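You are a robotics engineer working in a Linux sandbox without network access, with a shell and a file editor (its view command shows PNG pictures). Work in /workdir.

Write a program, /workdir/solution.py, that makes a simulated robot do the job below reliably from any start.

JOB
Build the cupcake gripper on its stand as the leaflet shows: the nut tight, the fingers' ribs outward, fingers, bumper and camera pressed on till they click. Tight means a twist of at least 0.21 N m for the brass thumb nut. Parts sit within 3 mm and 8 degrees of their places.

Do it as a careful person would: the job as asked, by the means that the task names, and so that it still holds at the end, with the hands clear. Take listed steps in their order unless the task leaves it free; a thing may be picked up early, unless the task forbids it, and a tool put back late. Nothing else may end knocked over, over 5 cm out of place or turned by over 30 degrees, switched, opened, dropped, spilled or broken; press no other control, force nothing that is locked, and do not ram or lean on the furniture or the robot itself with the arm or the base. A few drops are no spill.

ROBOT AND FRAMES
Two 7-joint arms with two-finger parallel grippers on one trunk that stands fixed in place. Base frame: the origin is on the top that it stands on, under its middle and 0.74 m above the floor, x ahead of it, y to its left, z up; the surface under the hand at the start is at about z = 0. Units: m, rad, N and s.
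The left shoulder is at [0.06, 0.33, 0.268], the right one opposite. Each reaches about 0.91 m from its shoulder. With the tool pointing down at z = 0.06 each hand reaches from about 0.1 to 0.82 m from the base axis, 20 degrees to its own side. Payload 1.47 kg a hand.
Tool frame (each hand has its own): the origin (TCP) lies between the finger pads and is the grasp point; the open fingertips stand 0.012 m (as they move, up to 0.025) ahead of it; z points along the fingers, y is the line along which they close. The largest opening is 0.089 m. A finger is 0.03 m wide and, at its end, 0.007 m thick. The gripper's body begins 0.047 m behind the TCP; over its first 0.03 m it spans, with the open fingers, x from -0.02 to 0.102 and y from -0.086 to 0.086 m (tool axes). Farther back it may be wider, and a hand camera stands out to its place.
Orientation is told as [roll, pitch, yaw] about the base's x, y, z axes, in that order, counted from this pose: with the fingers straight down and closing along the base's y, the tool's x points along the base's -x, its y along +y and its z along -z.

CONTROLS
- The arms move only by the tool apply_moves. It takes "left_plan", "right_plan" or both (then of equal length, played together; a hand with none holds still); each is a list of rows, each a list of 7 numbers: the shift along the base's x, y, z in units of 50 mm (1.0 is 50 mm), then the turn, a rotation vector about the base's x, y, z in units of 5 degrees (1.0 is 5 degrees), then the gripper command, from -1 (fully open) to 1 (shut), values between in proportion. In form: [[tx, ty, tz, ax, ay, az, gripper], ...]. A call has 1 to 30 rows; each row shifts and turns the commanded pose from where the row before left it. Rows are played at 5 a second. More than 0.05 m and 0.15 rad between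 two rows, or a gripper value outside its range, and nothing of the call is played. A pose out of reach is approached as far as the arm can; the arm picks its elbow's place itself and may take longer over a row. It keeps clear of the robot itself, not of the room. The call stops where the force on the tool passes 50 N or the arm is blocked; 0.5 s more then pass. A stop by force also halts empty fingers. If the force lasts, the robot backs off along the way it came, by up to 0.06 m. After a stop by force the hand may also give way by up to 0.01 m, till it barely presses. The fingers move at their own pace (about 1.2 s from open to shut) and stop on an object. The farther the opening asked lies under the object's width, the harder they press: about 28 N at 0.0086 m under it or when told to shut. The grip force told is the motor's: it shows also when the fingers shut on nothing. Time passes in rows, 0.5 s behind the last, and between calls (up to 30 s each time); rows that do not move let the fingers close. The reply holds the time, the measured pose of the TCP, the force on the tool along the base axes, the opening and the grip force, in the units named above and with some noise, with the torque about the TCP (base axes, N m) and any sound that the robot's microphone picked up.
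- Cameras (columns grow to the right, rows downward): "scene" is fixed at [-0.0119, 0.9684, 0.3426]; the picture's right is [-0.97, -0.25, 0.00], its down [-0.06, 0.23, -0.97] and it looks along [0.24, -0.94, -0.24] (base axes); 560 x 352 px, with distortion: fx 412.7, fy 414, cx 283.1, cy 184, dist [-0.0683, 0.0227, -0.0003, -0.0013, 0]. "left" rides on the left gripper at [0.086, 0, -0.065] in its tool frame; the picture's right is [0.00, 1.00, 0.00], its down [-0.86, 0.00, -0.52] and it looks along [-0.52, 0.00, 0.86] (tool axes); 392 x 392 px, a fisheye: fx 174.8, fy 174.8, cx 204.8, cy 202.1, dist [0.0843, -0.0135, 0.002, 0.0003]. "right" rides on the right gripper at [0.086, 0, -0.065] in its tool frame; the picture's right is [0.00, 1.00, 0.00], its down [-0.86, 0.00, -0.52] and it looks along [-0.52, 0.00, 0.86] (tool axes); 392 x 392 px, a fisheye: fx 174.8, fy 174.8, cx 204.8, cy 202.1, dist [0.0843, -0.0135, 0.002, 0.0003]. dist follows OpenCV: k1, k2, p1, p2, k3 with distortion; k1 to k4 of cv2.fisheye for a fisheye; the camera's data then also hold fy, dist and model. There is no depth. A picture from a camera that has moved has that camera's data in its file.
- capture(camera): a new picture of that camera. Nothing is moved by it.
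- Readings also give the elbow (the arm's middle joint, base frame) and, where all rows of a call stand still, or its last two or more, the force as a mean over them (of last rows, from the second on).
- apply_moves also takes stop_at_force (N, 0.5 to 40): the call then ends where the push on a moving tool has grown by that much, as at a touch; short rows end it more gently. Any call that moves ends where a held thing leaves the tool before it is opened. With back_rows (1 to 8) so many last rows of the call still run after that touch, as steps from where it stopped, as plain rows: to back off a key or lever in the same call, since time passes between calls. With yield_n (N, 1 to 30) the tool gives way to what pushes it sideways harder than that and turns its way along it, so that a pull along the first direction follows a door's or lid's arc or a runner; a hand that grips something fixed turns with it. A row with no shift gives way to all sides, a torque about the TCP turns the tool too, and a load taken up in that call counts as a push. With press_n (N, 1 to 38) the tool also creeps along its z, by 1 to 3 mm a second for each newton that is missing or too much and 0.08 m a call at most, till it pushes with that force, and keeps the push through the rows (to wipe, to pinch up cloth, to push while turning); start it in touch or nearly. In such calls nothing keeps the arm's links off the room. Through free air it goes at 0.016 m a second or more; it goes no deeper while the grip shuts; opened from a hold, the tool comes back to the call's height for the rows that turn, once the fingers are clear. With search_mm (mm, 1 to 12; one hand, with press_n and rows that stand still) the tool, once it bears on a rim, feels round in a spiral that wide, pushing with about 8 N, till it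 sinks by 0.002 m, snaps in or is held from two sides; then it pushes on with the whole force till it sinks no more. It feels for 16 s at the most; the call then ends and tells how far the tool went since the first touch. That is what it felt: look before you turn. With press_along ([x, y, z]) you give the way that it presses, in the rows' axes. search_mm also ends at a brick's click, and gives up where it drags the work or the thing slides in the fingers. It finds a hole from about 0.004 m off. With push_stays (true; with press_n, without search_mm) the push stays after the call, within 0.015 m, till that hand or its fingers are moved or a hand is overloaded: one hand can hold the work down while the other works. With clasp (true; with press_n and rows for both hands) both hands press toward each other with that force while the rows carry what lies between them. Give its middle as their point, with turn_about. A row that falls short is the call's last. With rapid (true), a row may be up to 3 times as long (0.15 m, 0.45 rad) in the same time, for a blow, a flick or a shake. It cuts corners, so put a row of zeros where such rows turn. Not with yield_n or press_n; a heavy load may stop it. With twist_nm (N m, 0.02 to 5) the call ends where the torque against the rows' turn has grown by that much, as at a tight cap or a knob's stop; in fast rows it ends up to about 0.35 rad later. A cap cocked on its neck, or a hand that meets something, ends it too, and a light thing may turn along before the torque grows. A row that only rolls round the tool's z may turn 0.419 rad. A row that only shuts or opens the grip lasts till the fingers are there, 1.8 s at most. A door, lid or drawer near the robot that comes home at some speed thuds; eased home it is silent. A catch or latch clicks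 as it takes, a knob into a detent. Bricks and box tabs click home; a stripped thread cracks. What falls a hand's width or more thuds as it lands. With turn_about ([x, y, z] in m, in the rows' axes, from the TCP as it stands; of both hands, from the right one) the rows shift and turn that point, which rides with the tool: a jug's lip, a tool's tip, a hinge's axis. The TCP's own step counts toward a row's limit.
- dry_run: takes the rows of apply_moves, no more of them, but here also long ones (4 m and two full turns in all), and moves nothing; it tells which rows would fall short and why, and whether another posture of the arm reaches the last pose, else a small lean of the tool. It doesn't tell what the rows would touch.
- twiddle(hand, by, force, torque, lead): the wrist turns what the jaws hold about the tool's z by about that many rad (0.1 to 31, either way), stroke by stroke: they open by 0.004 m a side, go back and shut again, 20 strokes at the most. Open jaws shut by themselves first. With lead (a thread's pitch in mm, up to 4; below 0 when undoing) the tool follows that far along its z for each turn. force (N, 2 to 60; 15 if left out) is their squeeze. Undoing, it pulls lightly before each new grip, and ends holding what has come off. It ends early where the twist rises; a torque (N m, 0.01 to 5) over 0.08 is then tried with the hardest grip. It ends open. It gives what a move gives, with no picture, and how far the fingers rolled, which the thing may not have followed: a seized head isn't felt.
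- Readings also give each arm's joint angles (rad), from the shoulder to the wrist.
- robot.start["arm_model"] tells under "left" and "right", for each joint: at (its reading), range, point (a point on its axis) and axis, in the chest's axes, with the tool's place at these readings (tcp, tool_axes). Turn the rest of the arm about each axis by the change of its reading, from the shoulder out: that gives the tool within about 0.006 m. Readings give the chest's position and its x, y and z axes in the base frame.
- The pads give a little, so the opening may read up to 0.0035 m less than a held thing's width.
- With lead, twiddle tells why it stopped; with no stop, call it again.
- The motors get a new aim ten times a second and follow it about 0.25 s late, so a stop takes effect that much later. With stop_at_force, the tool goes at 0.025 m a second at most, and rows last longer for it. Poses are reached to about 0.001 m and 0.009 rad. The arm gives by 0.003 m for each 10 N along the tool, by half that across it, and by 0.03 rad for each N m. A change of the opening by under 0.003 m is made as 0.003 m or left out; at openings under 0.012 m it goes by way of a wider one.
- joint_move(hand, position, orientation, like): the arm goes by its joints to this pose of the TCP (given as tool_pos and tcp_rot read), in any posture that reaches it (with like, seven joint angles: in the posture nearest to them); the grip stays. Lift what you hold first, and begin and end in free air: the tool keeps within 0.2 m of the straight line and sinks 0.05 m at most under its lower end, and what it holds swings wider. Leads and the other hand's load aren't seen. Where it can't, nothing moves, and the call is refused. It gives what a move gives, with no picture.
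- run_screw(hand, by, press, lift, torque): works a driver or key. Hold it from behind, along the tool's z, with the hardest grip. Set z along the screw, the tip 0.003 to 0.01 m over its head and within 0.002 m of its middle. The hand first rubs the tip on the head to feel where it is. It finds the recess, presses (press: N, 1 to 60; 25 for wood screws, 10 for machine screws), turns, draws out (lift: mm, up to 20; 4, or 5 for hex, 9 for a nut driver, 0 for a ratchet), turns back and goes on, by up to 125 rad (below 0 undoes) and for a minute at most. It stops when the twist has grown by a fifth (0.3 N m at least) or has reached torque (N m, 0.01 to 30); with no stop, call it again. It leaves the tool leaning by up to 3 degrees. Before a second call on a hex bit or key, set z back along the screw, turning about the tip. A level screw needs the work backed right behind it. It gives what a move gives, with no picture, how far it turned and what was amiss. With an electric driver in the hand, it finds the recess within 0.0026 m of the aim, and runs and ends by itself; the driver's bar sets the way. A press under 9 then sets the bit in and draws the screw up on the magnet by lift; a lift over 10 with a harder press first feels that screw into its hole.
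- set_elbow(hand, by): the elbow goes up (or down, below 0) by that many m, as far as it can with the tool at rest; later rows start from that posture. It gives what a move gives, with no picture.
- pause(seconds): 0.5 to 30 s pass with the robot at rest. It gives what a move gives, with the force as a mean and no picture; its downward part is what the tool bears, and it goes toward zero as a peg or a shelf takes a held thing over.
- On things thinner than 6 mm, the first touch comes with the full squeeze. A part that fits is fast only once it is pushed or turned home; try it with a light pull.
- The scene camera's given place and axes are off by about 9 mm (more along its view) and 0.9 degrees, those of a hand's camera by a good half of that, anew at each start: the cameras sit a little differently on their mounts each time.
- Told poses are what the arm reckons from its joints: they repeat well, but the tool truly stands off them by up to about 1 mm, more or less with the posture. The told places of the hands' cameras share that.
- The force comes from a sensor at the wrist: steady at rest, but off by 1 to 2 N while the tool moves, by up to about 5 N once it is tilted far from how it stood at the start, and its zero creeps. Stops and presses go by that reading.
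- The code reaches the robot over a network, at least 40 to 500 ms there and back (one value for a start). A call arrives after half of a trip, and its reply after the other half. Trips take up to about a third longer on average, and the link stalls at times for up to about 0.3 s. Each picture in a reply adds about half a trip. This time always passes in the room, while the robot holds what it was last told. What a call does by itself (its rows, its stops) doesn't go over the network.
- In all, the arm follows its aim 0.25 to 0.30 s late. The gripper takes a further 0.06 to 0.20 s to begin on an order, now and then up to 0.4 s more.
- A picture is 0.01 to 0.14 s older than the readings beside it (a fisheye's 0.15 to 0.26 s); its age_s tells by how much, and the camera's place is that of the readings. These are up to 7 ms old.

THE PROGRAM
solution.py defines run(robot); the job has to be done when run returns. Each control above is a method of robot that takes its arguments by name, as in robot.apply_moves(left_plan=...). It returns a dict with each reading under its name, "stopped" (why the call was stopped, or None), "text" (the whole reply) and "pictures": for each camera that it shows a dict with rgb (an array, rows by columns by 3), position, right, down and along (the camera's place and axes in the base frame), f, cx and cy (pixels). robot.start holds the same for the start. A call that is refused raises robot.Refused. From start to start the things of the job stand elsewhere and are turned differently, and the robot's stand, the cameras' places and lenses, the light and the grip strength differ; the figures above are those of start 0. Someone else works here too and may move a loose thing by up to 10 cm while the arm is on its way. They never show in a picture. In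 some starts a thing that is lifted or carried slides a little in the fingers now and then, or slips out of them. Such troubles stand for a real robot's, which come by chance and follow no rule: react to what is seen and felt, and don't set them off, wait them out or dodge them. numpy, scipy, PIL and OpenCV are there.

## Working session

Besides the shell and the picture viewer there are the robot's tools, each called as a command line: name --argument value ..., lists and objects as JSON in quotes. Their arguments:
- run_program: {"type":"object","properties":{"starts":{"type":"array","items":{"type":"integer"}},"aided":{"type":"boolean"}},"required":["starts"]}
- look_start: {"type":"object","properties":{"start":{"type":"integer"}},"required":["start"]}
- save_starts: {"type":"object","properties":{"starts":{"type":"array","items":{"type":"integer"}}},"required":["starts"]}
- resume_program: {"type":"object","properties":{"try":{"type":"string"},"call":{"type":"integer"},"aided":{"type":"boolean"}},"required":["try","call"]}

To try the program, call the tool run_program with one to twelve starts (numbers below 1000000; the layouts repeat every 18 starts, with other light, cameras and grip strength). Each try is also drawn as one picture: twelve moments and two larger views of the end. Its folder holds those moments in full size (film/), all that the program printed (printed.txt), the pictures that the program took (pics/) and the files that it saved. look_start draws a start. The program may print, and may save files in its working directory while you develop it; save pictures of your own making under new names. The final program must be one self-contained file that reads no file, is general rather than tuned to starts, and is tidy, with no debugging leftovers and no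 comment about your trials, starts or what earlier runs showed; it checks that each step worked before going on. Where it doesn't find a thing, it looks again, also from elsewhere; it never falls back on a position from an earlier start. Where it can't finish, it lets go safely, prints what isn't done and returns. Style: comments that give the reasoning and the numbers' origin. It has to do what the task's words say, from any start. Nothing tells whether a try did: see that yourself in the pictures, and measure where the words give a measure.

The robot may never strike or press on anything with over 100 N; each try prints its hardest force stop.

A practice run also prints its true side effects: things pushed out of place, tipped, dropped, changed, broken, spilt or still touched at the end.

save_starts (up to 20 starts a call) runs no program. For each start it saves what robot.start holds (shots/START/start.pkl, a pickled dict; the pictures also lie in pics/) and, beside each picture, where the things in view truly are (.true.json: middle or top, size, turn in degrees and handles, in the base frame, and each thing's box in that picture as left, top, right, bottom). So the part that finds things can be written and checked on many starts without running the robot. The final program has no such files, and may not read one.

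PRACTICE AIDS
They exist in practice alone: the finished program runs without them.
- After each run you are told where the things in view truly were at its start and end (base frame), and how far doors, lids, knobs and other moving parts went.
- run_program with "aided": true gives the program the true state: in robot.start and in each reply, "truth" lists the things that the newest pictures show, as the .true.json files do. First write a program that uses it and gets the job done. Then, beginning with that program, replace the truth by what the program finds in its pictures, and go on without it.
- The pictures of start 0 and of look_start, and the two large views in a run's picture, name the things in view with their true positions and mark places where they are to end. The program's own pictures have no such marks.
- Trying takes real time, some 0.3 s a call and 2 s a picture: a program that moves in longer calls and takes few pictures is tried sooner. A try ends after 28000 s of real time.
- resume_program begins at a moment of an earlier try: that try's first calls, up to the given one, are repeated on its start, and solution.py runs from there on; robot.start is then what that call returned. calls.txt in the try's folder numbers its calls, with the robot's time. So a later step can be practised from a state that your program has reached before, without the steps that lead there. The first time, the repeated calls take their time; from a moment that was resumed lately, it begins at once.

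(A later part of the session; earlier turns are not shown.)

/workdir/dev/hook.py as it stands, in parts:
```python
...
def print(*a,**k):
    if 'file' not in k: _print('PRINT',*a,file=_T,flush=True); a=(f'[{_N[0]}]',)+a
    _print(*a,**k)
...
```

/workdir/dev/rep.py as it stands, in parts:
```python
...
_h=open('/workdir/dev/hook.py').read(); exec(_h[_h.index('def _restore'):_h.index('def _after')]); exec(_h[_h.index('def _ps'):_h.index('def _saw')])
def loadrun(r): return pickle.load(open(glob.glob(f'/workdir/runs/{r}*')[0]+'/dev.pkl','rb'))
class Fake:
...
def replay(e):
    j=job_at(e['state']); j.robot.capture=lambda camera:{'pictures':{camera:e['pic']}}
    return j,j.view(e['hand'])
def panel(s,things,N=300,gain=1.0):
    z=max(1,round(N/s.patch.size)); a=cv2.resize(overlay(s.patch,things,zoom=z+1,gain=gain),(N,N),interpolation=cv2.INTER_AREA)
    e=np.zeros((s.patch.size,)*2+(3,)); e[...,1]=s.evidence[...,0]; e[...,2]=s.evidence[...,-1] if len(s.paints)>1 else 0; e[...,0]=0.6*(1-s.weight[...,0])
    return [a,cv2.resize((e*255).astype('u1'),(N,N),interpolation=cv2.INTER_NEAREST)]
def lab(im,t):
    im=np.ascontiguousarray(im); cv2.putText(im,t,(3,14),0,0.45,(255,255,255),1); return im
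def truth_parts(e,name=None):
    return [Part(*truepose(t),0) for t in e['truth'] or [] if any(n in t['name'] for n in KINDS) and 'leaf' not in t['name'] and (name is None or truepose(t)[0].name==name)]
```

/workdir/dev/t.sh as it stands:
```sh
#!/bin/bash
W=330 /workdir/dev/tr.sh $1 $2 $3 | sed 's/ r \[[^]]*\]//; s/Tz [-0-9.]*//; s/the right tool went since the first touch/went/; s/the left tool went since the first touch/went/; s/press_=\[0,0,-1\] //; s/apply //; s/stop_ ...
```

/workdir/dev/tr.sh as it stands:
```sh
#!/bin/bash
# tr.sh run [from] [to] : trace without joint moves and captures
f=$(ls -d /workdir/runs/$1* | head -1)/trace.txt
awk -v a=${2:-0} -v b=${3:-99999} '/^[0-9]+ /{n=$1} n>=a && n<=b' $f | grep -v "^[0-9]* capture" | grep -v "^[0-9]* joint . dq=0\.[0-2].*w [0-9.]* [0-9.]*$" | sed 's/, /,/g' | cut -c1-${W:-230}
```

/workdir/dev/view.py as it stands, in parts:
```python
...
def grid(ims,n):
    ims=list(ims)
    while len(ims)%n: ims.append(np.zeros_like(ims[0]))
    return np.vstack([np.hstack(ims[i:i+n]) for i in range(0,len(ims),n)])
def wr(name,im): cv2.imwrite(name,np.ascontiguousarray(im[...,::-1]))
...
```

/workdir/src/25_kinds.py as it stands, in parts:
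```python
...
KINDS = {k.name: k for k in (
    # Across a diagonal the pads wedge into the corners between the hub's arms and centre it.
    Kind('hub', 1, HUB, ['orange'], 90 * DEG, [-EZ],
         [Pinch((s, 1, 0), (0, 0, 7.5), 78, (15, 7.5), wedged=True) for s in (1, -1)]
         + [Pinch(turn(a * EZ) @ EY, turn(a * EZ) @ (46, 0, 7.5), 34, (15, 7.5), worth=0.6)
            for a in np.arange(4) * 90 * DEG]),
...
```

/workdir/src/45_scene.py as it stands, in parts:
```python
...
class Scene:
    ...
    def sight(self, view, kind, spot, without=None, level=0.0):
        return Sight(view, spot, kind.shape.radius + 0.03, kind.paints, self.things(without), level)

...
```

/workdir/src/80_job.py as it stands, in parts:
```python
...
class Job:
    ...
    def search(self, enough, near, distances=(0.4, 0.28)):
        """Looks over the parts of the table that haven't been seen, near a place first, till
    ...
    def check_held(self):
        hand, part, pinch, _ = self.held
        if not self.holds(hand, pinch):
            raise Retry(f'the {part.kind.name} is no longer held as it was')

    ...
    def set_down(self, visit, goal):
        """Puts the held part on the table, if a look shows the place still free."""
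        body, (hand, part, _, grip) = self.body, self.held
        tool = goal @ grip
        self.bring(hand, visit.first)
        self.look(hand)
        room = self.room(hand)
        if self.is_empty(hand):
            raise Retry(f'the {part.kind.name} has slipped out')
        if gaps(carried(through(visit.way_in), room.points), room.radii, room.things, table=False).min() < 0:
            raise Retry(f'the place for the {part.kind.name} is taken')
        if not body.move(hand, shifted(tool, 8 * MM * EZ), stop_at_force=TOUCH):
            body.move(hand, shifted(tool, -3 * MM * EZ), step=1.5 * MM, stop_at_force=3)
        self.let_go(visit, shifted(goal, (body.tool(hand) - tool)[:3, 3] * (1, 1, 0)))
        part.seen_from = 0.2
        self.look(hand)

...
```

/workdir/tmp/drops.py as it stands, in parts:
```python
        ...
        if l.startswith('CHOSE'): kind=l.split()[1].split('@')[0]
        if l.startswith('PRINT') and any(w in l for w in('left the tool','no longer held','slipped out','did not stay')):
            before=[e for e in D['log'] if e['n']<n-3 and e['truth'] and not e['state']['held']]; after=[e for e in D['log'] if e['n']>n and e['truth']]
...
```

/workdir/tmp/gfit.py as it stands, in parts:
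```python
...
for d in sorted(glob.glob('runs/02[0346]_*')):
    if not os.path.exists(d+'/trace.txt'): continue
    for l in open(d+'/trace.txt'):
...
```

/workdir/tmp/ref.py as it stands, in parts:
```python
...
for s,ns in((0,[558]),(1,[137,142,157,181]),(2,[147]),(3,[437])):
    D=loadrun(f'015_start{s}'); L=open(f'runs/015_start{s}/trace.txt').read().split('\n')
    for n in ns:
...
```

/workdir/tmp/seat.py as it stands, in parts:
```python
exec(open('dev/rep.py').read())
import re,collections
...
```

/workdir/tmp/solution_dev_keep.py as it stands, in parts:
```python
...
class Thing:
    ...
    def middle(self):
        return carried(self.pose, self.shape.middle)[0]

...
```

```bash
cd /workdir && export OMP_NUM_THREADS=1 && cat > tmp/drops2.py <<'E'
exec(open('dev/rep.py').read())
import os,re
nr=0; out=[]
for d in sorted(glob.glob('runs/0[1-9][0-9]_*')):
    if not os.path.exists(d+'/dev.pkl') or d<'runs/015': continue
    T=open(d+'/trace.txt').read().split('\n')
    try: D=pickle.load(open(d+'/dev.pkl','rb'))
    except Exception: continue
    nr+=1; kind=None; n=0; last=None; prev=None
    for l in T:
        m=re.match(r'(\d+) ',l)
        if m:
            n=int(m.group(1)); 
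            mp=re.search(r' p \[([^\]]*)\]',l)
            if mp: prev=last; last=np.array(list(map(float,mp.group(1).replace(',',' ').split()))); lastl=l
        if l.startswith('CHOSE'): kind=l.split()[1].split('@')[0]
        if l.startswith('PRINT') and any(w in l for w in('left the tool','no longer held','slipped out')):
            before=[e for e in D['log'] if e['n']<n-3 and e['truth'] and not e['state']['held']]; after=[e for e in D['log'] if e['n']>n and e['truth']]
            if not after or not before: continue
            f=lambda e:[t for t in e['truth'] if t['name'].endswith(kind) or (kind in('hub','disc','nut') and kind in t['name'])]
            new=[t for t in f(after[0]) if all(np.linalg.norm(np.subtract(t['centre'],u['centre']))>0.0015 for u in f(before[-1]))]
            if not new: continue
            t=min(new,key=lambda t:np.linalg.norm(np.array(t['centre'][:2])*1000-last[:2]))
            c=np.array(t['centre'])*1000
            print(d[5:],n,kind,'tool',last.round(),'prev',prev.round(),'end',c.round(),'tilt',t['tilt'],'dist %.0f'%np.linalg.norm((c-last)[:2]), lastl.split()[1:3])
print(nr,'runs')
E
python3 tmp/drops2.py; grep -n "^6[6-9] \|^7[01] " runs/034_start89/trace.txt | cut -c1-330
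```

```text
015_start3 458 camera tool [ 358. -130.   87.] prev [ 347. -155.   93.] end [ 414. -115.   22.] tilt 180 dist 58 ['joint', 'r']
018_start11 379 mount tool [159. 179.  86.] prev [158. 180. 144.] end [160. 179.  19.] tilt 0 dist 1 ['joint', 'r']
018_start14 130 mount tool [108.  40.  89.] prev [100.  25.  33.] end [64. 39. 12.] tilt 90 dist 45 ['apply', 'r']
018_start15 70 hub tool [288.  43.  79.] prev [288.  43.  20.] end [286.  42.   8.] tilt 0 dist 2 ['apply', 'r']
018_start15 300 mount tool [ 303. -266.  101.] prev [ 303. -265.   41.] end [ 302. -265.   19.] tilt 0 dist 1 ['apply', 'l']
018_start15 798 camera tool [ 320. -258.  201.] prev [ 267. -282.  220.] end [ 481. -436.   12.] tilt 90 dist 239 ['apply', 'l']
018_start17 258 mount tool [280. 288. 165.] prev [280. 336. 100.] end [281. 306.  19.] tilt 0 dist 18 ['joint', 'r']
020_start27 569 finger tool [ 480. -160.  115.] prev [ 480. -160.   55.] end [ 530. -120.   13.] tilt 88 dist 65 ['apply', 'l']
020_start32 318 finger tool [ 449. -481.   76.] prev [ 444. -408.  242.] end [ 423. -452.   11.] tilt 92 dist 39 ['joint', 'r']
020_start32 412 finger tool [ 262. -362.   94.] prev [ 258. -366.   92.] end [ 252. -345.   11.] tilt 92 dist 20 ['apply', 'r']
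023_start18 246 nut tool [ 505. -171.   86.] prev [ 505. -170.   29.] end [ 506. -165.    8.] tilt 0 dist 6 ['apply', 'r']
023_start18 552 finger tool [ 362. -338.   98.] prev [-237.  627.  415.] end [ 322. -344.   11.] tilt 92 dist 41 ['joint', 'r']
023_start50 257 mount tool [340.  36. 185.] prev [245.  27. 104.] end [381. -19.  12.] tilt 90 dist 69 ['joint', 'r']
024_start43 184 mount tool [613. 118. 182.] prev [598. 203. 161.] end [631. 209.  12.] tilt 90 dist 93 ['joint', 'l']
024_start43 230 mount tool [579. 221.  80.] prev [-236. -628.  416.] end [585. 212.  12.] tilt 90 dist 11 ['joint', 'l']
024_start43 475 finger tool [390. -46. 188.] prev [431. -90. 199.] end [309. 173.  13.] tilt 88 dist 234 ['joint', 'r']
024_start45 212 disc tool [ 266. -225.   85.] prev [ 266. -224.   24.] end [ 264. -225.    5.] tilt 0 dist 2 ['apply', 'l']
024_start47 245 mount tool [ 258. -357.  105.] prev [499.  -1. 356.] end [ 258. -359.   19.] tilt 0 dist 2 ['joint', 'l']
024_start47 446 finger tool [289. -37. 200.] prev [ 197. -199.  177.] end [225. -61.  35.] tilt 125 dist 68 ['joint', 'l']
026_start49 543 camera tool [224. -11.  91.] prev [224. -12.  31.] end [236.   3.  12.] tilt 90 dist 18 ['apply', 'l']
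026_start53 55 hub tool [347. 284. 140.] prev [347. 284. 140.] end [343. 284.   8.] tilt 0 dist 4 ['joint', 'r']
026_start53 562 camera tool [293. -91.  85.] prev [ 304. -488.  108.] end [ 283. -107.   22.] tilt 0 dist 19 ['joint', 'r']
026_start60 903 camera tool [ 290. -364.  128.] prev [ 178. -334.   93.] end [ 202. -420.   12.] tilt 90 dist 104 ['joint', 'r']
026_start60 919 camera tool [ 307. -293.   84.] prev [ 211. -424.   94.] end [ 287. -218.   12.] tilt 90 dist 77 ['joint', 'r']
032_start69 193 mount tool [201. 112. 139.] prev [ 47. 139. 100.] end [156. 127.  19.] tilt 0 dist 48 ['joint', 'r']
033_start74 526 camera tool [ 375. -263.  101.] prev [ 398. -342.   85.] end [ 304. -218.   12.] tilt 90 dist 84 ['joint', 'r']
033_start77 507 camera tool [ 358. -239.  110.] prev [ 273. -348.   82.] end [ 355. -209.   22.] tilt 0 dist 30 ['joint', 'r']
033_start81 500 camera tool [ 396. -282.   91.] prev [ 396. -284.   32.] end [ 330. -223.   12.] tilt 90 dist 89 ['apply', 'r']
033_start83 469 finger tool [ 309. -172.  175.] prev [ 386. -158.  122.] end [ 330. -103.    8.] tilt 104 dist 72 ['joint', 'l']
033_start83 567 finger tool [ 376. -366.  108.] prev [ 461. -352.  333.] end [ 392. -423.   11.] tilt 92 dist 59 ['joint', 'r']
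034_start79 164 mount tool [834. -82.  82.] prev [868. -67.  94.] end [ 934. -151.   13.] tilt 62 dist 122 ['joint', 'r']
034_start84 307 finger tool [560. 245.  87.] prev [548. 191.  93.] end [573. 257.   8.] tilt 104 dist 17 ['joint', 'r']
034_start88 479 finger tool [ 406. -368.  189.] prev [ 408. -362.  230.] end [ 544. -464.    8.] tilt 104 dist 168 ['joint', 'r']
034_start88 645 camera tool [302. -22. 231.] prev [320.  23. 271.] end [55. 40. 12.] tilt 90 dist 255 ['joint', 'l']
034_start88 705 camera tool [ 357. -409.  233.] prev [ 343. -117.  263.] end [ 319. -380.   12.] tilt 90 dist 48 ['joint', 'r']
034_start89 69 mount tool [179. 168. 173.] prev [-238.  627.  415.] end [ 37. 247.  19.] tilt 33 dist 163 ['joint', 'r']
106 runs
92:66 apply r n=3 d=[0.0, 0.0, 0.0] g=1.0 p [138.8, 187.7, 41.0] r [0.4, 0.2, 92.0] F [0.0, 0.7, -0.1] Tz 0.01 w 24.1 28.0
93:67 apply r n=5 d=[-0.5, -0.4, 59.9] g=1.0 p [138.1, 186.9, 101.1] r [-0.1, 0.1, 92.5] F [-0.1, 1.0, -0.4] Tz 0.01 w 24.1 28.1
94:68 joint l dq=0.1 q=[-2.3, -0.1, -0.1, 1.6, -0.0, 1.7, 2.5] p [-237.6, 627.2, 415.1] r [-2.0, 2.7, 98.1] F [-0.3, -0.1, -0.1] Tz 0.0 w 88.7 0.1
95:69 joint r dq=0.05 q=[1.6, 0.2, -0.3, 1.9, 0.2, 1.0, 2.0] p [179.1, 167.8, 172.8] r [3.9, -3.1, 135.5] F [-0.6, 1.2, 0.4] Tz 0.03 w 0.0 20.8 heard: thud stopped (right hand): the held thing left the tool
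97:70 apply r stop_a=5 n=5 d=[0.0, 0.0, 60.0] g=1.0 p [179.2, 167.6, 232.8] r [4.0, -3.1, 135.3] F [-0.2, 0.7, 0.1] Tz 0.01 w 0.0 20.9
98:71 apply r n=3 d=[0.0, 0.0, 0.0] g=-0.35 p [179.2, 167.7, 232.6] r [4.0, -3.1, 135.3] F [-0.1, 0.8, -0.2] Tz 0.01 w 60.3 0.0
```

```bash
cd /workdir && cat src/70_body.py src/25_kinds.py src/20_shapes.py
```

```text
# --------------------------------------------------------------------------
# The robot's calls, in frames
# --------------------------------------------------------------------------

class Body:
    """Each arm's told poses are off by about 1 mm; `bias` brings both into one frame at the stand."""

    def __init__(self, robot):
        self.robot, self.reading = robot, robot.start
        self.arms = {hand: Arm(robot.start, hand) for hand in HANDS}
        self.asked = dict.fromkeys(HANDS, OPEN)     # the openings last asked for
        self.correction = dict.fromkeys(HANDS, np.eye(4))
        self.bias = dict.fromkeys(HANDS, np.zeros(3))
        self.hues = {}      # of the table in each camera's first picture, which shows most of it
        self.clicked = False

    def call(self, name, **arguments):
        self.reading = getattr(self.robot, name)(**arguments)
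        self.clicked |= any(line.startswith('heard') and ('snap' in line or 'click' in line)
                            for line in self.reading['text'].splitlines())
        return self.reading['stopped']

    def tool(self, hand):
        rot = Rotation.from_euler('xyz', self.reading[hand + '_tcp_rot']).as_matrix() @ FINGERS_DOWN
        return frame(rot, self.reading[hand + '_tool_pos'] - self.bias[hand])

    def joints(self, hand):
        return np.array(self.reading[hand + '_joint angles'])

    def width(self, hand):
        return self.reading[hand + '_width']

    def squeeze(self, hand):
        return self.reading[hand + '_grasp_force']

    def off(self, hand, pose):
        """How far the tool is from a pose, a turn counting by what it moves 0.06 m away."""
        tool = self.tool(hand)
        return max(np.linalg.norm(tool[:3, 3] - pose[:3, 3]), 0.06 * np.linalg.norm(rotation_between(tool, pose)))

    def play(self, hand, twists, **options):
        """Plays rows of (shift, turn) in m and rad; gives why it stopped early, or None."""
        grip = float(np.clip(1 - 2 * self.asked[hand] / OPEN, -1, 1))
        rows = [[*map(float, twist / np.repeat([0.05, 5 * DEG], 3)), grip] for twist in twists]
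        for first in range(0, len(rows), 30):
            stopped = self.call('apply_moves', **{hand + '_plan': rows[first:first + 30]}, **options)
            if stopped:
                return stopped
        return None

    def move(self, hand, *poses, step=0.015, **options):
        """Straight moves from pose to pose. A last row at rest lets the arm, which lags by 0.3 s, catch up."""
        way = through([self.tool(hand), *poses], step)
        twists = [np.r_[b[:3, 3] - a[:3, 3], rotation_between(a, b)] for a, b in zip(way, way[1:])]
        return self.play(hand, twists + [np.zeros(6)], **options)

    def settle(self, hand, pose, **options):
        """A move ends up to 1.5 mm off; one or two more bring that to about 0.5 mm."""
        for _ in range(3):
            stopped = self.move(hand, pose, **options)
            if stopped or self.off(hand, pose) < 0.6 * MM:
                break
        return stopped

    def set_jaws(self, hand, opening):
        if opening != self.asked[hand]:
            self.asked[hand] = opening
            self.play(hand, np.zeros((3, 6)))

    def swing(self, hand, posture):
        """Moves the joints to a posture, in legs so short that the robot takes each straight.
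        Gives why it stopped early, or None."""
        start = self.joints(hand)
        for q in np.linspace(start, posture, int(abs(posture - start)[:6].max() / 0.9) + 2)[1:]:
            tools = self.arms[hand].chain(np.linspace(self.joints(hand), q, 9)[1:])[0]
            angles = Rotation.from_matrix(tools[-1, :3, :3] @ FINGERS_DOWN).as_euler('xyz')
            try:
                stopped = self.call('joint_move', hand=hand, position=(tools[-1, :3, 3] + self.bias[hand]).tolist(),
                                    orientation=angles.tolist(), like=q.tolist())
            except self.robot.Refused:
                # Moves by the joints are refused with wide margins: lead the tool along the same way.
                stopped = self.move(hand, *tools, stop_at_force=15) or (self.off(hand, tools[-1]) > 0.01 and 'it fell short')
            if stopped:
                return stopped
        return None

    def balls(self, hand, posture):
        """An arm with its open hand as balls that the other must keep out of: (middles, radii)."""
        tool, balls = self.arms[hand].links(posture)
        points = carried(tool[0], hand_points(OPEN)[0][::6])
        return np.vstack([balls[0], points]), np.r_[LINK_RADII, np.full(len(points), 25 * MM)] + GUARD

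    def view(self, hand, picture=None):
        """A new picture of a hand's camera (or one of this moment), with the robot's own parts marked."""
        view = View(picture or self.robot.capture(camera=hand)['pictures'][hand], self.hues.get(hand))
        view.hand = hand
        self.hues.setdefault(hand, view.hue)
        for side in HANDS:
            view.own += gripper_things(self.tool(side), self.width(side), BARE_PALM if side == hand else PALM)
            view.own += [Thing(LINK_BALL, frame(pos=p)) for p in self.arms[side].links(self.joints(side))[1][0, :-2]]
        return self.corrected(view)

    def corrected(self, view):
        view.pose = shifted(view.told @ self.correction[view.hand], -self.bias[view.hand])
        return view


class Pinch:
    """A way to take a part: the line that the jaws close along, a point on it between the
    pads, the width, and the half sizes of the patch of the part that the pads may bear on."""

    def __init__(self, axis, point, width, patch, reads=None, worth=1.0, wedged=False, shut=0):
        self.axis, self.point, self.width = unit(axis), np.array(point) * MM, width * MM
        self.reads = (reads or width) * MM      # the opening that is told while it is held
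        self.worth, self.wedged, self.shut = worth, wedged, shut * MM       # shut: the opening to ask for
        across = unit(np.cross(self.axis, EZ)) if abs(self.axis[2]) < 0.9 else EX
        grid = np.array(list(itertools.product(np.linspace(-1, 1, 9), repeat=2))) * patch * MM
        self.patch = grid @ np.array([across, np.cross(across, self.axis)])


def round_pinches(height, width, half_length, reads=None):
    """Across a round part, every 15 degrees."""
    return [Pinch(turn(a * EZ) @ EY, (0, 0, height), width, (0.5, half_length), reads)
            for a in np.arange(0, 180, 15) * DEG]


class Kind:
    """A kind of part. Its rests are the frames in which it can lie on a level top, the
    upright one first; `laid_out` are directions of it that may point down when it is laid out."""

    def __init__(self, name, count, shape, paints, period, laid_out, pinches):
        self.name, self.count, self.shape, self.paints = name, count, shape, paints
        self.period, self.pinches = period, pinches      # it looks the same turned by period; 0: round
        self.skin = shape.skin(5 * MM)
        weights = [p.hull.volume for p in shape.pieces]
        self.mass_centre = np.average([p.middle for p in shape.pieces], axis=0, weights=weights)
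        self.rests = self.stable_frames()
        self.usual = [self.rest_of(frame(levelling(down))) for down in laid_out]

    def stable_frames(self):
        """A face of the hull is a rest where any tilt of up to 15 degrees lifts the centre of mass."""
        arms, downs = self.shape.corners - self.mass_centre, [-EZ]
        reversible = len({p.paint for p in self.shape.pieces}) == 1 and self.name != 'bumper'
        too_flat = self.shape.corners[:, 2].max() < self.shape.radius / 2       # to stay on its edge
        tilts = np.array([turn(by * DEG * turn(a * EZ) @ EX) @ -EZ
                          for a in np.arange(0, 360, 10) * DEG for by in (0.5, 15)])
        for down in ConvexHull(arms).equations[:, :3]:
            if self.period == 0:
                down = np.array([np.hypot(down[0], down[1]), 0, down[2]])
                steady = abs(down[2]) < 0.01 or abs(down[2]) > 0.99
            else:
                steady = (arms @ (tilts @ levelling(down)).T).max(0).min() > (arms @ down).max()
            if steady and not too_flat and not (reversible and down[2] > 0.9) \
                    and max(down @ d for d in downs) < 0.98:
                downs.append(down)
        rots = [levelling(d) for d in downs]
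        return [frame(r, (0, 0, -(self.shape.corners @ r[2]).min())) for r in rots]

    def rest_of(self, pose):
        downs = np.array([r[2, :3] for r in self.rests])
        if self.period == 0:
            return int(np.argmin(abs(downs[:, 2] - pose[2, 2])))
        return int(np.argmax(downs @ pose[2, :3]))

    def twin(self, pose, old):
        """Of the poses that look the same as one, the nearest to an older one."""
        angle = rotation_between(pose, old) @ pose[:3, 2]
        return pose @ flat(0, 0, angle - (wrap(angle, self.period) if self.period else 0))

    def lying(self, rest, spot, yaw, level=0.0):
        """Its frame in a rest, with its middle over a spot."""
        pose = flat(0, 0, yaw, level) @ self.rests[rest]
        return shifted(pose, [*(spot[:2] - carried(pose, self.shape.middle)[0, :2]), 0])


KINDS = {k.name: k for k in (
    # Across a diagonal the pads wedge into the corners between the hub's arms and centre it.
    Kind('hub', 1, HUB, ['orange'], 90 * DEG, [-EZ],
         [Pinch((s, 1, 0), (0, 0, 7.5), 78, (15, 7.5), wedged=True) for s in (1, -1)]
         + [Pinch(turn(a * EZ) @ EY, turn(a * EZ) @ (46, 0, 7.5), 34, (15, 7.5), worth=0.6)
            for a in np.arange(4) * 90 * DEG]),
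    Kind('mount', 4, MOUNT, ['white'], 360 * DEG, [-EZ],
         [Pinch(EY, (0, 0, 21), 23.5, (13, 8)), Pinch(EX, (0, 0, 34), 12, (4, 3.5), worth=0.4),
          Pinch(EX, (-2.75, 0, 18.5), 50.5, (4, 4), worth=0.5), Pinch(EZ, (0, 0, 19), 38, (6, 4), worth=0.6)]),
    Kind('disc', 1, DISC, ['red'], 0, [-EZ], round_pinches(4.5, 56, 4.5)),
    Kind('nut', 1, NUT, ['brass'], 0, [-EZ],
         round_pinches(11, 29.2, 5) + [Pinch(EZ, (0, 0, 8), 16, (7, 7), worth=0.7)]),
    Kind('bumper', 1, BUMPER, ['green'], 0, [-EZ],
         round_pinches(8.5, 32, 8.5) + [Pinch(EZ, (0, 0, 8.5), 17, (10, 10), worth=0.7)]),
    # The fingers' rubber gives by 6 mm in the grip. Lengthwise a finger bends, so the jaws stop short.
    Kind('finger', 4, FINGER, ['blue', 'cool'], 360 * DEG, [EY, -EY],
         [Pinch(EY, (-3, 0, 42), 20, (8, 18), reads=14), Pinch(EX, (0, 0, 7), 24, (12, 6), reads=18),
          Pinch((1, 0, 0.12), (-3, 0, 34), 18, (10, 12), reads=12.5, worth=0.5),
          Pinch(EZ, (-8, 0, 38.5), 77.5, (4, 10), reads=66, worth=0.1, shut=64)]),
    Kind('camera', 1, CAMERA, ['black', 'grey'], 0, [EX],
         round_pinches(18.5, 24, 18) + [Pinch(EZ, (0, 0, 21.5), 43, (6, 6), worth=0.5)]))}


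class Part(Thing):
    """A part of the job, as far as it is known."""

    def __init__(self, kind, pose, seen_from):
        super().__init__(kind.shape, pose)
        self.kind, self.seen_from = kind, seen_from      # how far off the camera was
        self.fitted = False
        self.handled = False        # then it may lie in any rest
        self.misses = 0             # how often a grip at it has failed
        self.slides = 0             # how often it was seen to have slid in the jaws
        self.sights = []            # the best near picture of it where it lies, if there is one

    def apart(self, pose):
        """How far a corner of it would move at most, if it took another pose."""
        return np.linalg.norm(carried(self.pose, self.shape.corners) - carried(pose, self.shape.corners), axis=1).max()


# --------------------------------------------------------------------------
# The things. Sizes are in mm, measured on the parts, the stand and the robot.
# Each part's frame has its origin under its middle, z up as it sits when built.
# --------------------------------------------------------------------------

HOLE_PITCH = 152 / 12 * MM  # the stand's 152 mm plate has 12 x 12 holes
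PLATE_TOP = 12 * MM
SLOT_RADIUS = 45 * MM       # of the hub's four slots, and so of mounts and fingers
PEG_RADIUS = 80 * MM        # of the camera's peg

# The stand's x axis runs along its bracket, over a corner of the plate.
BRACKET = box((0, 92), (-12.5, 12.5), (34, 40), 'metal')
STAND = Shape(slab([(107.8, 0), (0, 107.8), (-107.8, 0), (0, -107.8)], (0, 12), 2, 'metal'),
              rod(35, (12, 20), 'metal'), rod(25, (20, 50), 'metal'), rod(32, (50, 66), 'metal'),
              rod(11.3, (66, 80), 'metal', sides=4), rod(4, (80, 122), 'metal', sides=8),
              BRACKET, rod(4, (40, 50), 'metal', at=(80, 0), sides=8))
BOARD = Shape(box((-112, 112), (-33, 33), (0, 15), 'wood'))
# The leaflet is a card that leans back over its foot; its x axis points from its front to its back.
LEAFLET = Shape(slab([(0, 0), (193, 0), (145, 265), (138, 265)], (-210, 210), 1, 'white'))
# Behind the leaflet the table ends; a higher bench with tools on it follows (same frame).
BENCH = Shape(box((250, 1000), (-1200, 1200), (0, 120), 'wood'), box((520, 1000), (-1200, 1200), (120, 400), 'wood'))

HUB = Shape(box((-62.5, 62.5), (-17, 17), (0, 15), 'orange'),
            box((-17, 17), (-62.5, 62.5), (0, 15), 'orange'),
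            rod(40.5, (0, 15), 'orange', sides=4))
MOUNT = Shape(box((-9, 9), (-6, 6), (0, 13), 'white'),             # peg for the hub's slot
              box((-13, 13), (-11.75, 11.75), (13, 29), 'white'),  # body
              box((-28, -13), (-6, 6), (13, 19), 'white'),         # tongue, under the disc
              box((-6, 6), (-4, 4), (29, 38), 'white'),            # peg for the finger
              box((13, 22.5), (-3, 3), (18, 24), 'brass'))         # hose fitting
DISC = Shape(rod(28, (0, 9), 'red', sides=32))
NUT = Shape(rod(9, (0, 6), 'brass'), rod(14.6, (6, 16), 'brass'))
BUMPER = Shape(rod(16, (0, 17), 'green'))
CAMERA = Shape(rod(12, (0, 37), 'black'), rod(8.5, (37, 43), 'metal', sides=12),
               rod(6, (42.8, 43), 'black', sides=12))       # body, lens ring, glass
# A finger bends toward -x; these are (z, smooth side, tips of the ribs).
FINGER_PROFILE = [(11, -12, 10.5), (45, -12, 3.7), (60, -13.8, -0.5), (77, -17.3, -5.8)]
FINGER = Shape(box((-12, 12), (-12, 12), (0, 11), 'black'),
               *[slab([(a[1], a[0]), (a[2], a[0]), (b[1], b[0]), (b[2], b[0])], (-10, 10), 1, 'blue')
                 for a, b in zip(FINGER_PROFILE, FINGER_PROFILE[1:])])

# The robot's camera mast between the arms, and an arm's foot and column.
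MAST = Shape(rod(52, (0, 45), 'black', sides=12), box((-40, 40), (-35, 35), (45, 80), 'black'),
             box((-105, 70), (-32, 32), (75, 115), 'black'),
             slab([(-12, 110), (38, 110), (-155, 830), (-205, 830)], (-22, 22), 1, 'black'),
             box((-260, -60), (-90, 90), (760, 950), 'black'))
COLUMN = Shape(rod(63, (0, 10), 'white', sides=16), rod(47, (10, 330), 'white', sides=16),
               box((-95, -40), (-15, 15), (15, 50), 'white'))

# The gripper in its tool frame, and one jaw with its links, counted from the pad's tip.
OPEN = 0.0887
CAMERA_AT = np.array([86, 0, -65]) * MM
PAD_HALF_WIDTH, PAD_LENGTH = 15 * MM, 37 * MM
PALM = Shape(Piece([(x * sx, y * sy, z) for x, y, z in ((24, 49, -49), (35, 49, -135), (37, 38, -160))
                    for sx in (-1, 1) for sy in (-1, 1)], 'white'),
             box((-58, -30), (-16, 16), (-119, -83), 'black'),
             slab([(73, -78), (101, -63), (113, -85), (86, -100)], (-18, 18), 1, 'black'),
             slab([(36, -128), (36, -117), (80, -88), (86, -98)], (-12, 12), 1, 'black'))
BARE_PALM = Shape(PALM.pieces[0])        # without the camera
JAW = Shape(slab([(0, 0), (7, 0), (11, -37), (0, -37)], (-15, 15), 0, 'black'),
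            Piece([(s * x, y, z) for x, y, z in ((15, 0, -37), (15, 14, -37), (15, 22, -50), (15, 0, -54),
                                                 (8, 46, -74), (8, 42, -84)) for s in (-1, 1)], 'black'))


def tip_ahead(opening):
    """How far the fingertips stand ahead of the TCP: they swing on 55 mm links."""
    return np.sqrt(0.055 ** 2 - (opening / 2 - 0.0089) ** 2) - 0.030


def jaw_frames(opening):
    return [frame(np.diag([side, side, 1.0]), (0, side * opening / 2, tip_ahead(opening)))
            for side in (1, -1)]


def gripper_things(tool, opening, palm=PALM):
    return [Thing(palm, tool)] + [Thing(JAW, tool @ jaw) for jaw in jaw_frames(opening)]
```

```bash
cd /workdir && export OMP_NUM_THREADS=1 && cat > tmp/c89.py <<'E'
exec(open('dev/rep.py').read())
for run,xy in (('034_start89',(0.04,0.25)),('034_start79',(0.93,-0.15))):
    D=loadrun(run); print(D.keys(), [ (e['n'],e['hand']) for e in D['log']][-14:])
    ims=[]
    for e in D['log']:
        tp=[p for p in truth_parts(e,'mount') if np.linalg.norm(p.middle[:2]-xy)<0.03]
        if not tp: continue
        j,v=replay(e); p=tp[0]
        d=np.linalg.norm(v.eye-p.middle)
        t=[t for t in e['truth'] if np.linalg.norm(np.array(t['centre'][:2])-xy)<0.03][0]
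        print(e['n'],round(d,2),{k:t[k] for k in t if k not in('box',)})
        if d<0.6:
            s=j.scene.sight(v,KINDS['mount'],p.middle,*[q for q in j.scene.parts if np.linalg.norm(q.middle[:2]-xy)<0.03][:1])
            ims+=[lab(panel(s,[],N=300)[0],f"{run[-2:]} {e['n']} {d:.2f}")]
    wr(f'tmp/{run[-2:]}.png',grid(ims,min(len(ims),4)))
E
python3 tmp/c89.py; cat dev/load.py | head -60
```

```text
dict_keys(['log', 'states', 'end']) [(89, 'right'), (93, 'right'), (103, 'left'), (114, 'right'), (124, 'left'), (133, 'left'), (137, 'left'), (142, 'left'), (146, 'left'), (153, 'left'), (158, 'left'), (168, 'right'), (180, 'right'), (184, 'right')]
73 0.34 {'name': 'white finger mount', 'centre': [0.037, 0.247, 0.019], 'size': [0.051, 0.024, 0.038], 'yaw': 12.0, 'tilt': 33, 'foot_top_z': [-0.011, 0.049]}
77 0.17 {'name': 'white finger mount', 'centre': [0.037, 0.247, 0.019], 'size': [0.051, 0.024, 0.038], 'yaw': 12.0, 'tilt': 33, 'foot_top_z': [-0.011, 0.049]}
89 0.32 {'name': 'white finger mount', 'centre': [0.037, 0.247, 0.019], 'size': [0.051, 0.024, 0.038], 'yaw': 12.0, 'tilt': 33, 'foot_top_z': [-0.011, 0.049]}
93 0.35 {'name': 'white finger mount', 'centre': [0.037, 0.247, 0.019], 'size': [0.051, 0.024, 0.038], 'yaw': 12.0, 'tilt': 33, 'foot_top_z': [-0.011, 0.049]}
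103 0.47 {'name': 'white finger mount', 'centre': [0.037, 0.247, 0.019], 'size': [0.051, 0.024, 0.038], 'yaw': 12.0, 'tilt': 33, 'foot_top_z': [-0.011, 0.049]}
114 0.19 {'name': 'white finger mount', 'centre': [0.037, 0.247, 0.019], 'size': [0.051, 0.024, 0.038], 'yaw': 12.0, 'tilt': 33, 'foot_top_z': [-0.011, 0.049]}
124 0.46 {'name': 'white finger mount', 'centre': [0.037, 0.247, 0.019], 'size': [0.051, 0.024, 0.038], 'yaw': 12.0, 'tilt': 33, 'foot_top_z': [-0.011, 0.049]}
133 0.45 {'name': 'white finger mount', 'centre': [0.037, 0.247, 0.019], 'size': [0.051, 0.024, 0.038], 'yaw': 12.0, 'tilt': 33, 'foot_top_z': [-0.011, 0.049]}
137 0.46 {'name': 'white finger mount', 'centre': [0.037, 0.247, 0.019], 'size': [0.051, 0.024, 0.038], 'yaw': 12.0, 'tilt': 33, 'foot_top_z': [-0.011, 0.049]}
142 0.33 {'name': 'white finger mount', 'centre': [0.037, 0.247, 0.019], 'size': [0.051, 0.024, 0.038], 'yaw': 12.0, 'tilt': 33, 'foot_top_z': [-0.011, 0.049]}
146 0.33 {'name': 'white finger mount', 'centre': [0.037, 0.247, 0.019], 'size': [0.051, 0.024, 0.038], 'yaw': 12.0, 'tilt': 33, 'foot_top_z': [-0.011, 0.049]}
153 0.43 {'name': 'white finger mount', 'centre': [0.037, 0.247, 0.019], 'size': [0.051, 0.024, 0.038], 'yaw': 12.0, 'tilt': 33, 'foot_top_z': [-0.011, 0.049]}
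158 0.47 {'name': 'white finger mount', 'centre': [0.037, 0.247, 0.019], 'size': [0.051, 0.024, 0.038], 'yaw': 12.0, 'tilt': 33, 'foot_top_z': [-0.011, 0.049]}
168 0.42 {'name': 'white finger mount', 'centre': [0.037, 0.247, 0.019], 'size': [0.051, 0.024, 0.038], 'yaw': 12.0, 'tilt': 33, 'foot_top_z': [-0.011, 0.049]}
180 0.31 {'name': 'white finger mount', 'centre': [0.037, 0.247, 0.019], 'size': [0.051, 0.024, 0.038], 'yaw': 12.0, 'tilt': 33, 'foot_top_z': [-0.011, 0.049]}
184 0.34 {'name': 'white finger mount', 'centre': [0.037, 0.247, 0.019], 'size': [0.051, 0.024, 0.038], 'yaw': 12.0, 'tilt': 33, 'foot_top_z': [-0.011, 0.049]}
dict_keys(['log', 'states', 'end']) [(143, 'left'), (157, 'right'), (170, 'right'), (172, 'right'), (174, 'right'), (176, 'right'), (187, 'left'), (193, 'left'), (204, 'right'), (206, 'right'), (210, 'right'), (213, 'right'), (215, 'right'), (219, 'right')]
170 0.32 {'name': 'white finger mount', 'centre': [0.934, -0.151, 0.013], 'size': [0.051, 0.024, 0.038], 'yaw': 24.0, 'tilt': 62, 'foot_top_z': [-0.006, 0.033]}
172 0.21 {'name': 'white finger mount', 'centre': [0.934, -0.151, 0.013], 'size': [0.051, 0.024, 0.038], 'yaw': 24.0, 'tilt': 62, 'foot_top_z': [-0.006, 0.033]}
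174 0.21 {'name': 'white finger mount', 'centre': [0.934, -0.151, 0.013], 'size': [0.051, 0.024, 0.038], 'yaw': 24.0, 'tilt': 62, 'foot_top_z': [-0.006, 0.033]}
176 0.21 {'name': 'white finger mount', 'centre': [0.934, -0.151, 0.013], 'size': [0.051, 0.024, 0.038], 'yaw': 24.0, 'tilt': 62, 'foot_top_z': [-0.006, 0.033]}
187 0.66 {'name': 'white finger mount', 'centre': [0.934, -0.151, 0.013], 'size': [0.051, 0.024, 0.038], 'yaw': 24.0, 'tilt': 62, 'foot_top_z': [-0.006, 0.033]}
193 0.66 {'name': 'white finger mount', 'centre': [0.934, -0.151, 0.013], 'size': [0.051, 0.024, 0.038], 'yaw': 24.0, 'tilt': 62, 'foot_top_z': [-0.006, 0.033]}
204 0.21 {'name': 'white finger mount', 'centre': [0.934, -0.151, 0.013], 'size': [0.051, 0.024, 0.038], 'yaw': 24.0, 'tilt': 62, 'foot_top_z': [-0.006, 0.033]}
206 0.21 {'name': 'white finger mount', 'centre': [0.934, -0.151, 0.013], 'size': [0.051, 0.024, 0.038], 'yaw': 24.0, 'tilt': 62, 'foot_top_z': [-0.006, 0.033]}
210 0.21 {'name': 'white finger mount', 'centre': [0.934, -0.151, 0.013], 'size': [0.051, 0.024, 0.038], 'yaw': 24.0, 'tilt': 62, 'foot_top_z': [-0.006, 0.033]}
213 0.21 {'name': 'white finger mount', 'centre': [0.934, -0.151, 0.013], 'size': [0.051, 0.024, 0.038], 'yaw': 24.0, 'tilt': 62, 'foot_top_z': [-0.006, 0.033]}
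215 0.21 {'name': 'white finger mount', 'centre': [0.934, -0.151, 0.013], 'size': [0.051, 0.024, 0.038], 'yaw': 24.0, 'tilt': 62, 'foot_top_z': [-0.006, 0.033]}
219 0.21 {'name': 'white finger mount', 'centre': [0.934, -0.151, 0.013], 'size': [0.051, 0.024, 0.038], 'yaw': 24.0, 'tilt': 62, 'foot_top_z': [-0.006, 0.033]}
import glob,sys,pickle,json
sys.path.insert(0,'/workdir/dev')
for f in sorted(glob.glob(__import__('os').environ.get('SRC','/workdir/src')+'/[0-9]*.py')): exec(compile(open(f).read(),f,'exec'))
from view import grid,wr
def overlay(patch,things,col=(255,255,0),zoom=1,gain=1.0):
    im=cv2.resize(np.clip(patch.rgb*gain,0,255).astype('u1'),None,fx=zoom,fy=zoom,interpolation=cv2.INTER_CUBIC)
    for t in things:
        for p in t.shape.pieces:
            P=carried(t.pose,p.corners); S=(patch.spots(P)+0.5)*zoom-0.5
            if len(S)<len(P): continue
            S=np.round(S.clip(-5000,5000)*16).astype(int); h=p.hull; eye=(patch.view.eye-t.pose[:3,3])@t.pose[:3,:3]
            front=h.equations[:,:3]@eye+h.equations[:,3]>0
            for i,s in enumerate(h.simplices):
                for k,j in enumerate(h.neighbors[i]):
                    c=h.equations[i,:3]@h.equations[j,:3]
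                    if front[i] and (not front[j] or c<0.8):
                        a,b=np.delete(s,k); cv2.line(im,tuple(S[a].tolist()),tuple(S[b].tolist()),col,1,cv2.LINE_AA,4)
    return im
def toolpose(r,h): return frame(Rotation.from_euler('xyz',r[h+'_tcp_rot']).as_matrix()@np.diag([-1.,1,-1]),r[h+'_tool_pos'])
def truepose(t):
    k=[k for n,k in KINDS.items() if t['name'].endswith(n) or (n=='hub' and 'hub' in t['name'])][0]; c=np.array(t['centre']); a=t['yaw']*DEG
    if k.name=='finger' and t['tilt']>45:
        A=np.array([np.cos(a),np.sin(a),0]); B=np.cross(EZ,A); R=np.c_[A,EZ,-B]; return k,frame(R,c+0.0025*A+0.039*B+[0,0,0.001])
    if k.name=='camera' and t['tilt']>45:
        A=np.array([np.cos(a),np.sin(a),0]); return k,frame(np.c_[-EZ,np.cross(EZ,A),A],c-0.0215*A)
    P=flat(c[0],c[1],a,t['foot_top_z'][0])
    if k.name=='mount': P=P@frame(pos=(0.003,0,0))
    if k.name=='finger': P=P@frame(pos=(0.0025,0,0))
    return k,P
```

View /workdir/tmp/89.png

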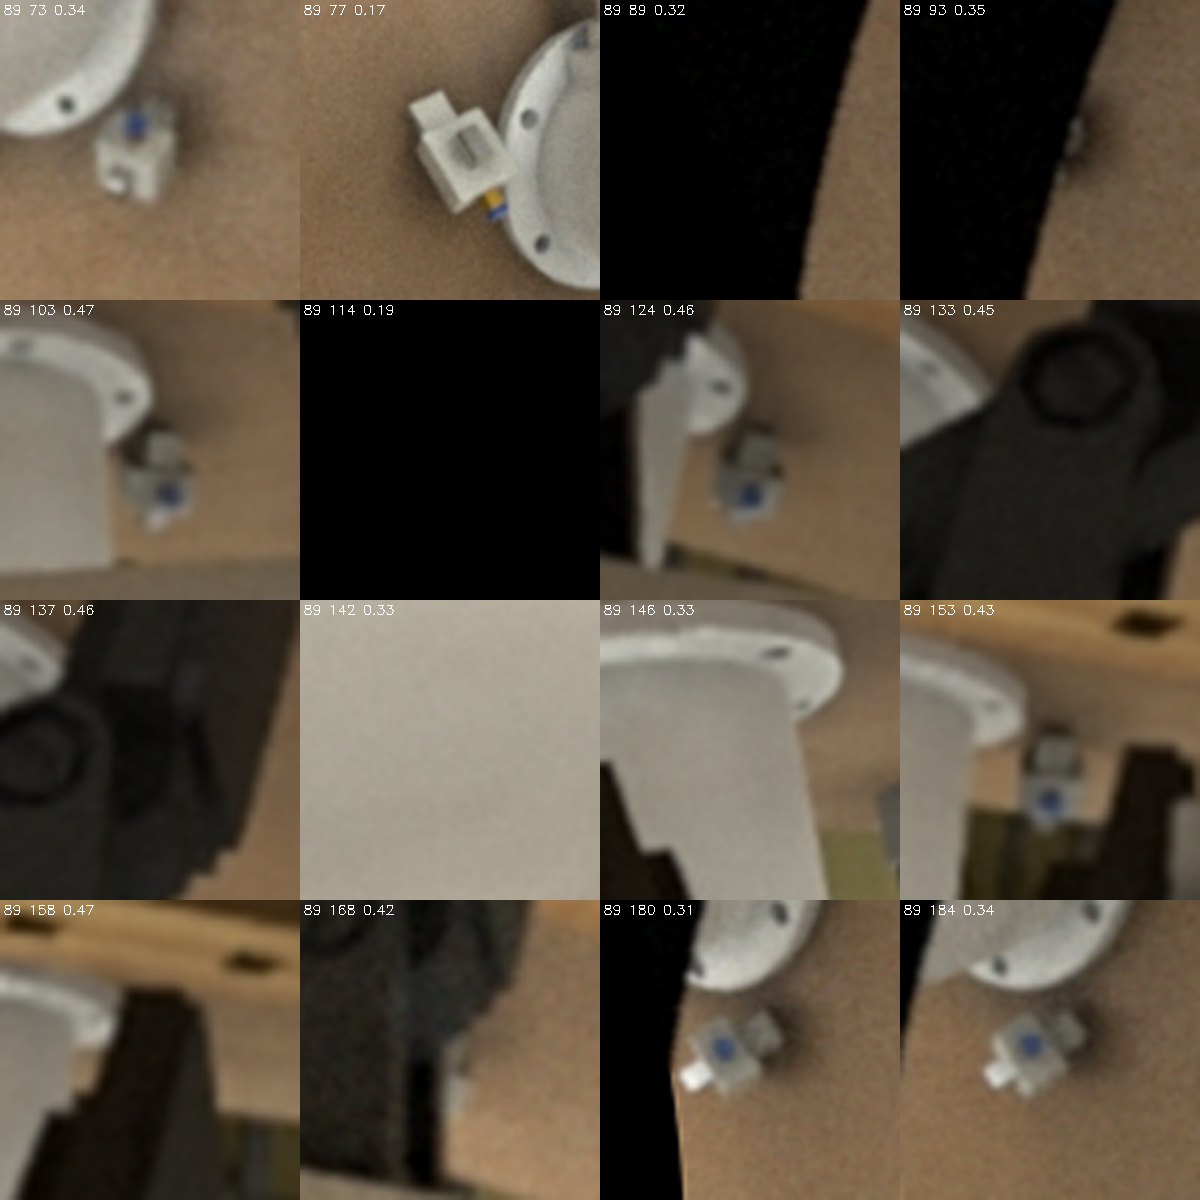

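View /workdir/tmp/79.png

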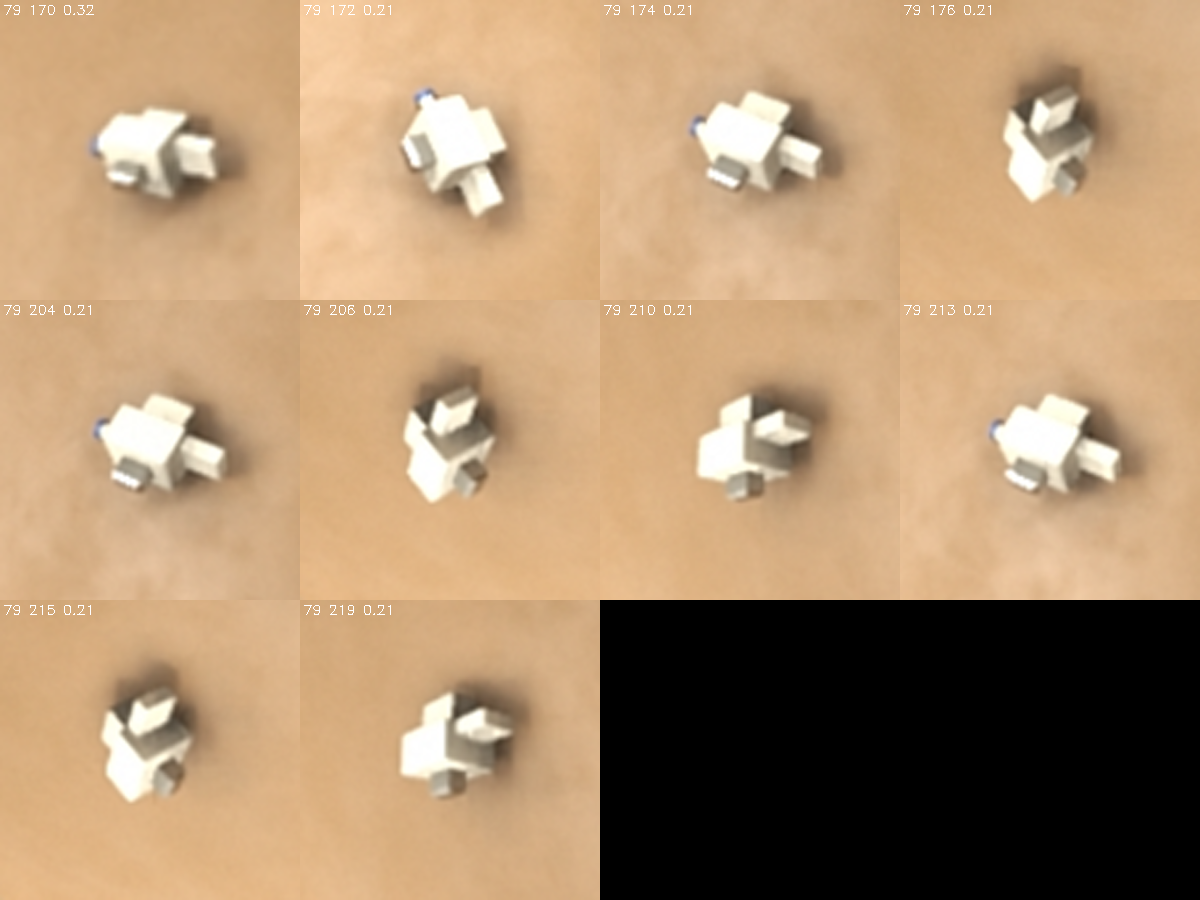

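```bash
cd /workdir && dev/t.sh 034_start79 166 225 | cut -c1-200 | grep -v "finger@\|camera@\|disc@\|bumper@"; dev/t.sh 034_start89 71 190 | grep "~ mount\|+ new" | cut -c1-200
```

```text
166 r n=3 p [833.9,-82.4,141.3] F [-0.2,-0.4,0.0]  w 60.1 0.1
    + new mount@[928.4,-151.1,19.0] y31 r0 d0.33  truth[5.6,0.1,-6.0] yaw24.0 tilt62
STATE 170 mount
    ~ mount@[932.7,-154.1,19.0] y37 r0 d0.20 by 0.9  truth[1.3,3.1,-6.0] yaw24.0 tilt62
186 l n=3 p [700.4,467.7,151.9] F [0.4,0.5,0.1]  w 60.1 0.2
    - lost nut@[730.8,469.7,8.0] y0 r0 d0.38
    ~ mount@[803.1,490.9,19.0] y111 r0 d0.21 by 86.9  truth[-233.1,-489.9,68.0] yaw91.0 tilt0
    + new mount@[834.6,483.5,19.0] y30 r0 d0.21  truth[-264.6,-482.5,68.0] yaw91.0 tilt0
CHOSE mount@[803.1,490.9,19.0] y111 r0 d0.21 left pinch2 lean65 open70 cost3.2/1.2 final=False goal[602.7,200.0,0.0] cpu53
192 l n=3 p [743.6,468.0,59.2] F [0.1,0.5,0.2]  w 70.8 0.0
    - lost mount@[803.1,490.9,19.0] y111 r0 d0.27
    - lost nut@[825.6,500.1,8.0] y0 r0 d0.21
    - lost mount@[834.6,483.5,19.0] y30 r0 d0.21
PRINT Trying again: the mount is not where it was.
STATE 193 mount
    ~ mount@[931.9,-154.2,19.0] y38 r0 d0.20 by 2.0  truth[2.1,3.2,-6.0] yaw24.0 tilt62
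    ~ mount@[930.3,-154.7,19.0] y45 r0 d0.20 by 3.2  truth[3.7,3.7,-6.0] yaw24.0 tilt62
PRINT Trying again: no untried grip is left for the mount.
STATE 210 mount
    ~ mount@[929.7,-155.3,19.0] y49 r0 d0.20 by 1.9  truth[4.3,4.3,-6.0] yaw24.0 tilt62
    ~ mount@[923.7,-157.5,19.0] y41 r0 d0.20 by 1.6  truth[10.3,6.5,-6.0] yaw24.0 tilt62
PRINT Not finished,since no mount was found that a hand can take. Left to do: fit 1 x mount,fit 1 x disc,fit 1 x nut,fit 1 x bumper,fit 4 x finger,fit 1 x camera,tighten 
PRINT calls 225 pics 40 cpu 89
    + new mount@[42.6,250.3,19.0] y-160 r0 d0.34  truth[-5.6,-3.3,-0.0] yaw12.0 tilt33
    ~ mount@[74.2,142.3,19.0] y-25 r0 d0.17 by 0.5  truth[0.8,-0.3,0.0] yaw-25.0 tilt0
    ~ mount@[36.8,246.2,19.0] y23 r0 d0.18 by 59.0  truth[0.2,0.8,0.0] yaw12.0 tilt33
    ~ mount@[349.3,356.0,11.8] y114 r1 d0.17 by 94.9  truth[7.7,4.0,7.2] yaw31.0 tilt0
    ~ mount@[355.7,359.7,19.0] y32 r0 d0.17 by 46.0  truth[1.3,0.3,-0.0] yaw31.0 tilt0
    ~ mount@[356.6,360.4,19.0] y32 r0 d0.17 by 1.1  truth[0.4,-0.4,0.0] yaw31.0 tilt0
    ~ mount@[106.5,432.6,19.0] y18 r0 d0.36 by 26.8  truth[-3.5,0.4,0.0] yaw29.0 tilt0
    ~ mount@[102.5,431.7,19.0] y30 r0 d0.20 by 7.5  truth[0.5,1.3,0.0] yaw29.0 tilt0
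    ~ mount@[102.5,431.7,19.0] y30 r0 d0.17 by 0.2  truth[0.5,1.3,-0.0] yaw29.0 tilt0
    ~ mount@[22.3,240.5,19.0] y-167 r0 d0.43 by 66.2  truth[14.7,6.5,-0.0] yaw12.0 tilt33
    ~ mount@[339.5,299.8,19.0] y29 r0 d0.18 by 0.7  truth[1.5,0.2,-0.0] yaw30.0 tilt0
    ~ mount@[340.5,300.7,19.0] y29 r0 d0.17 by 1.3  truth[0.5,-0.7,0.0] yaw30.0 tilt0
```

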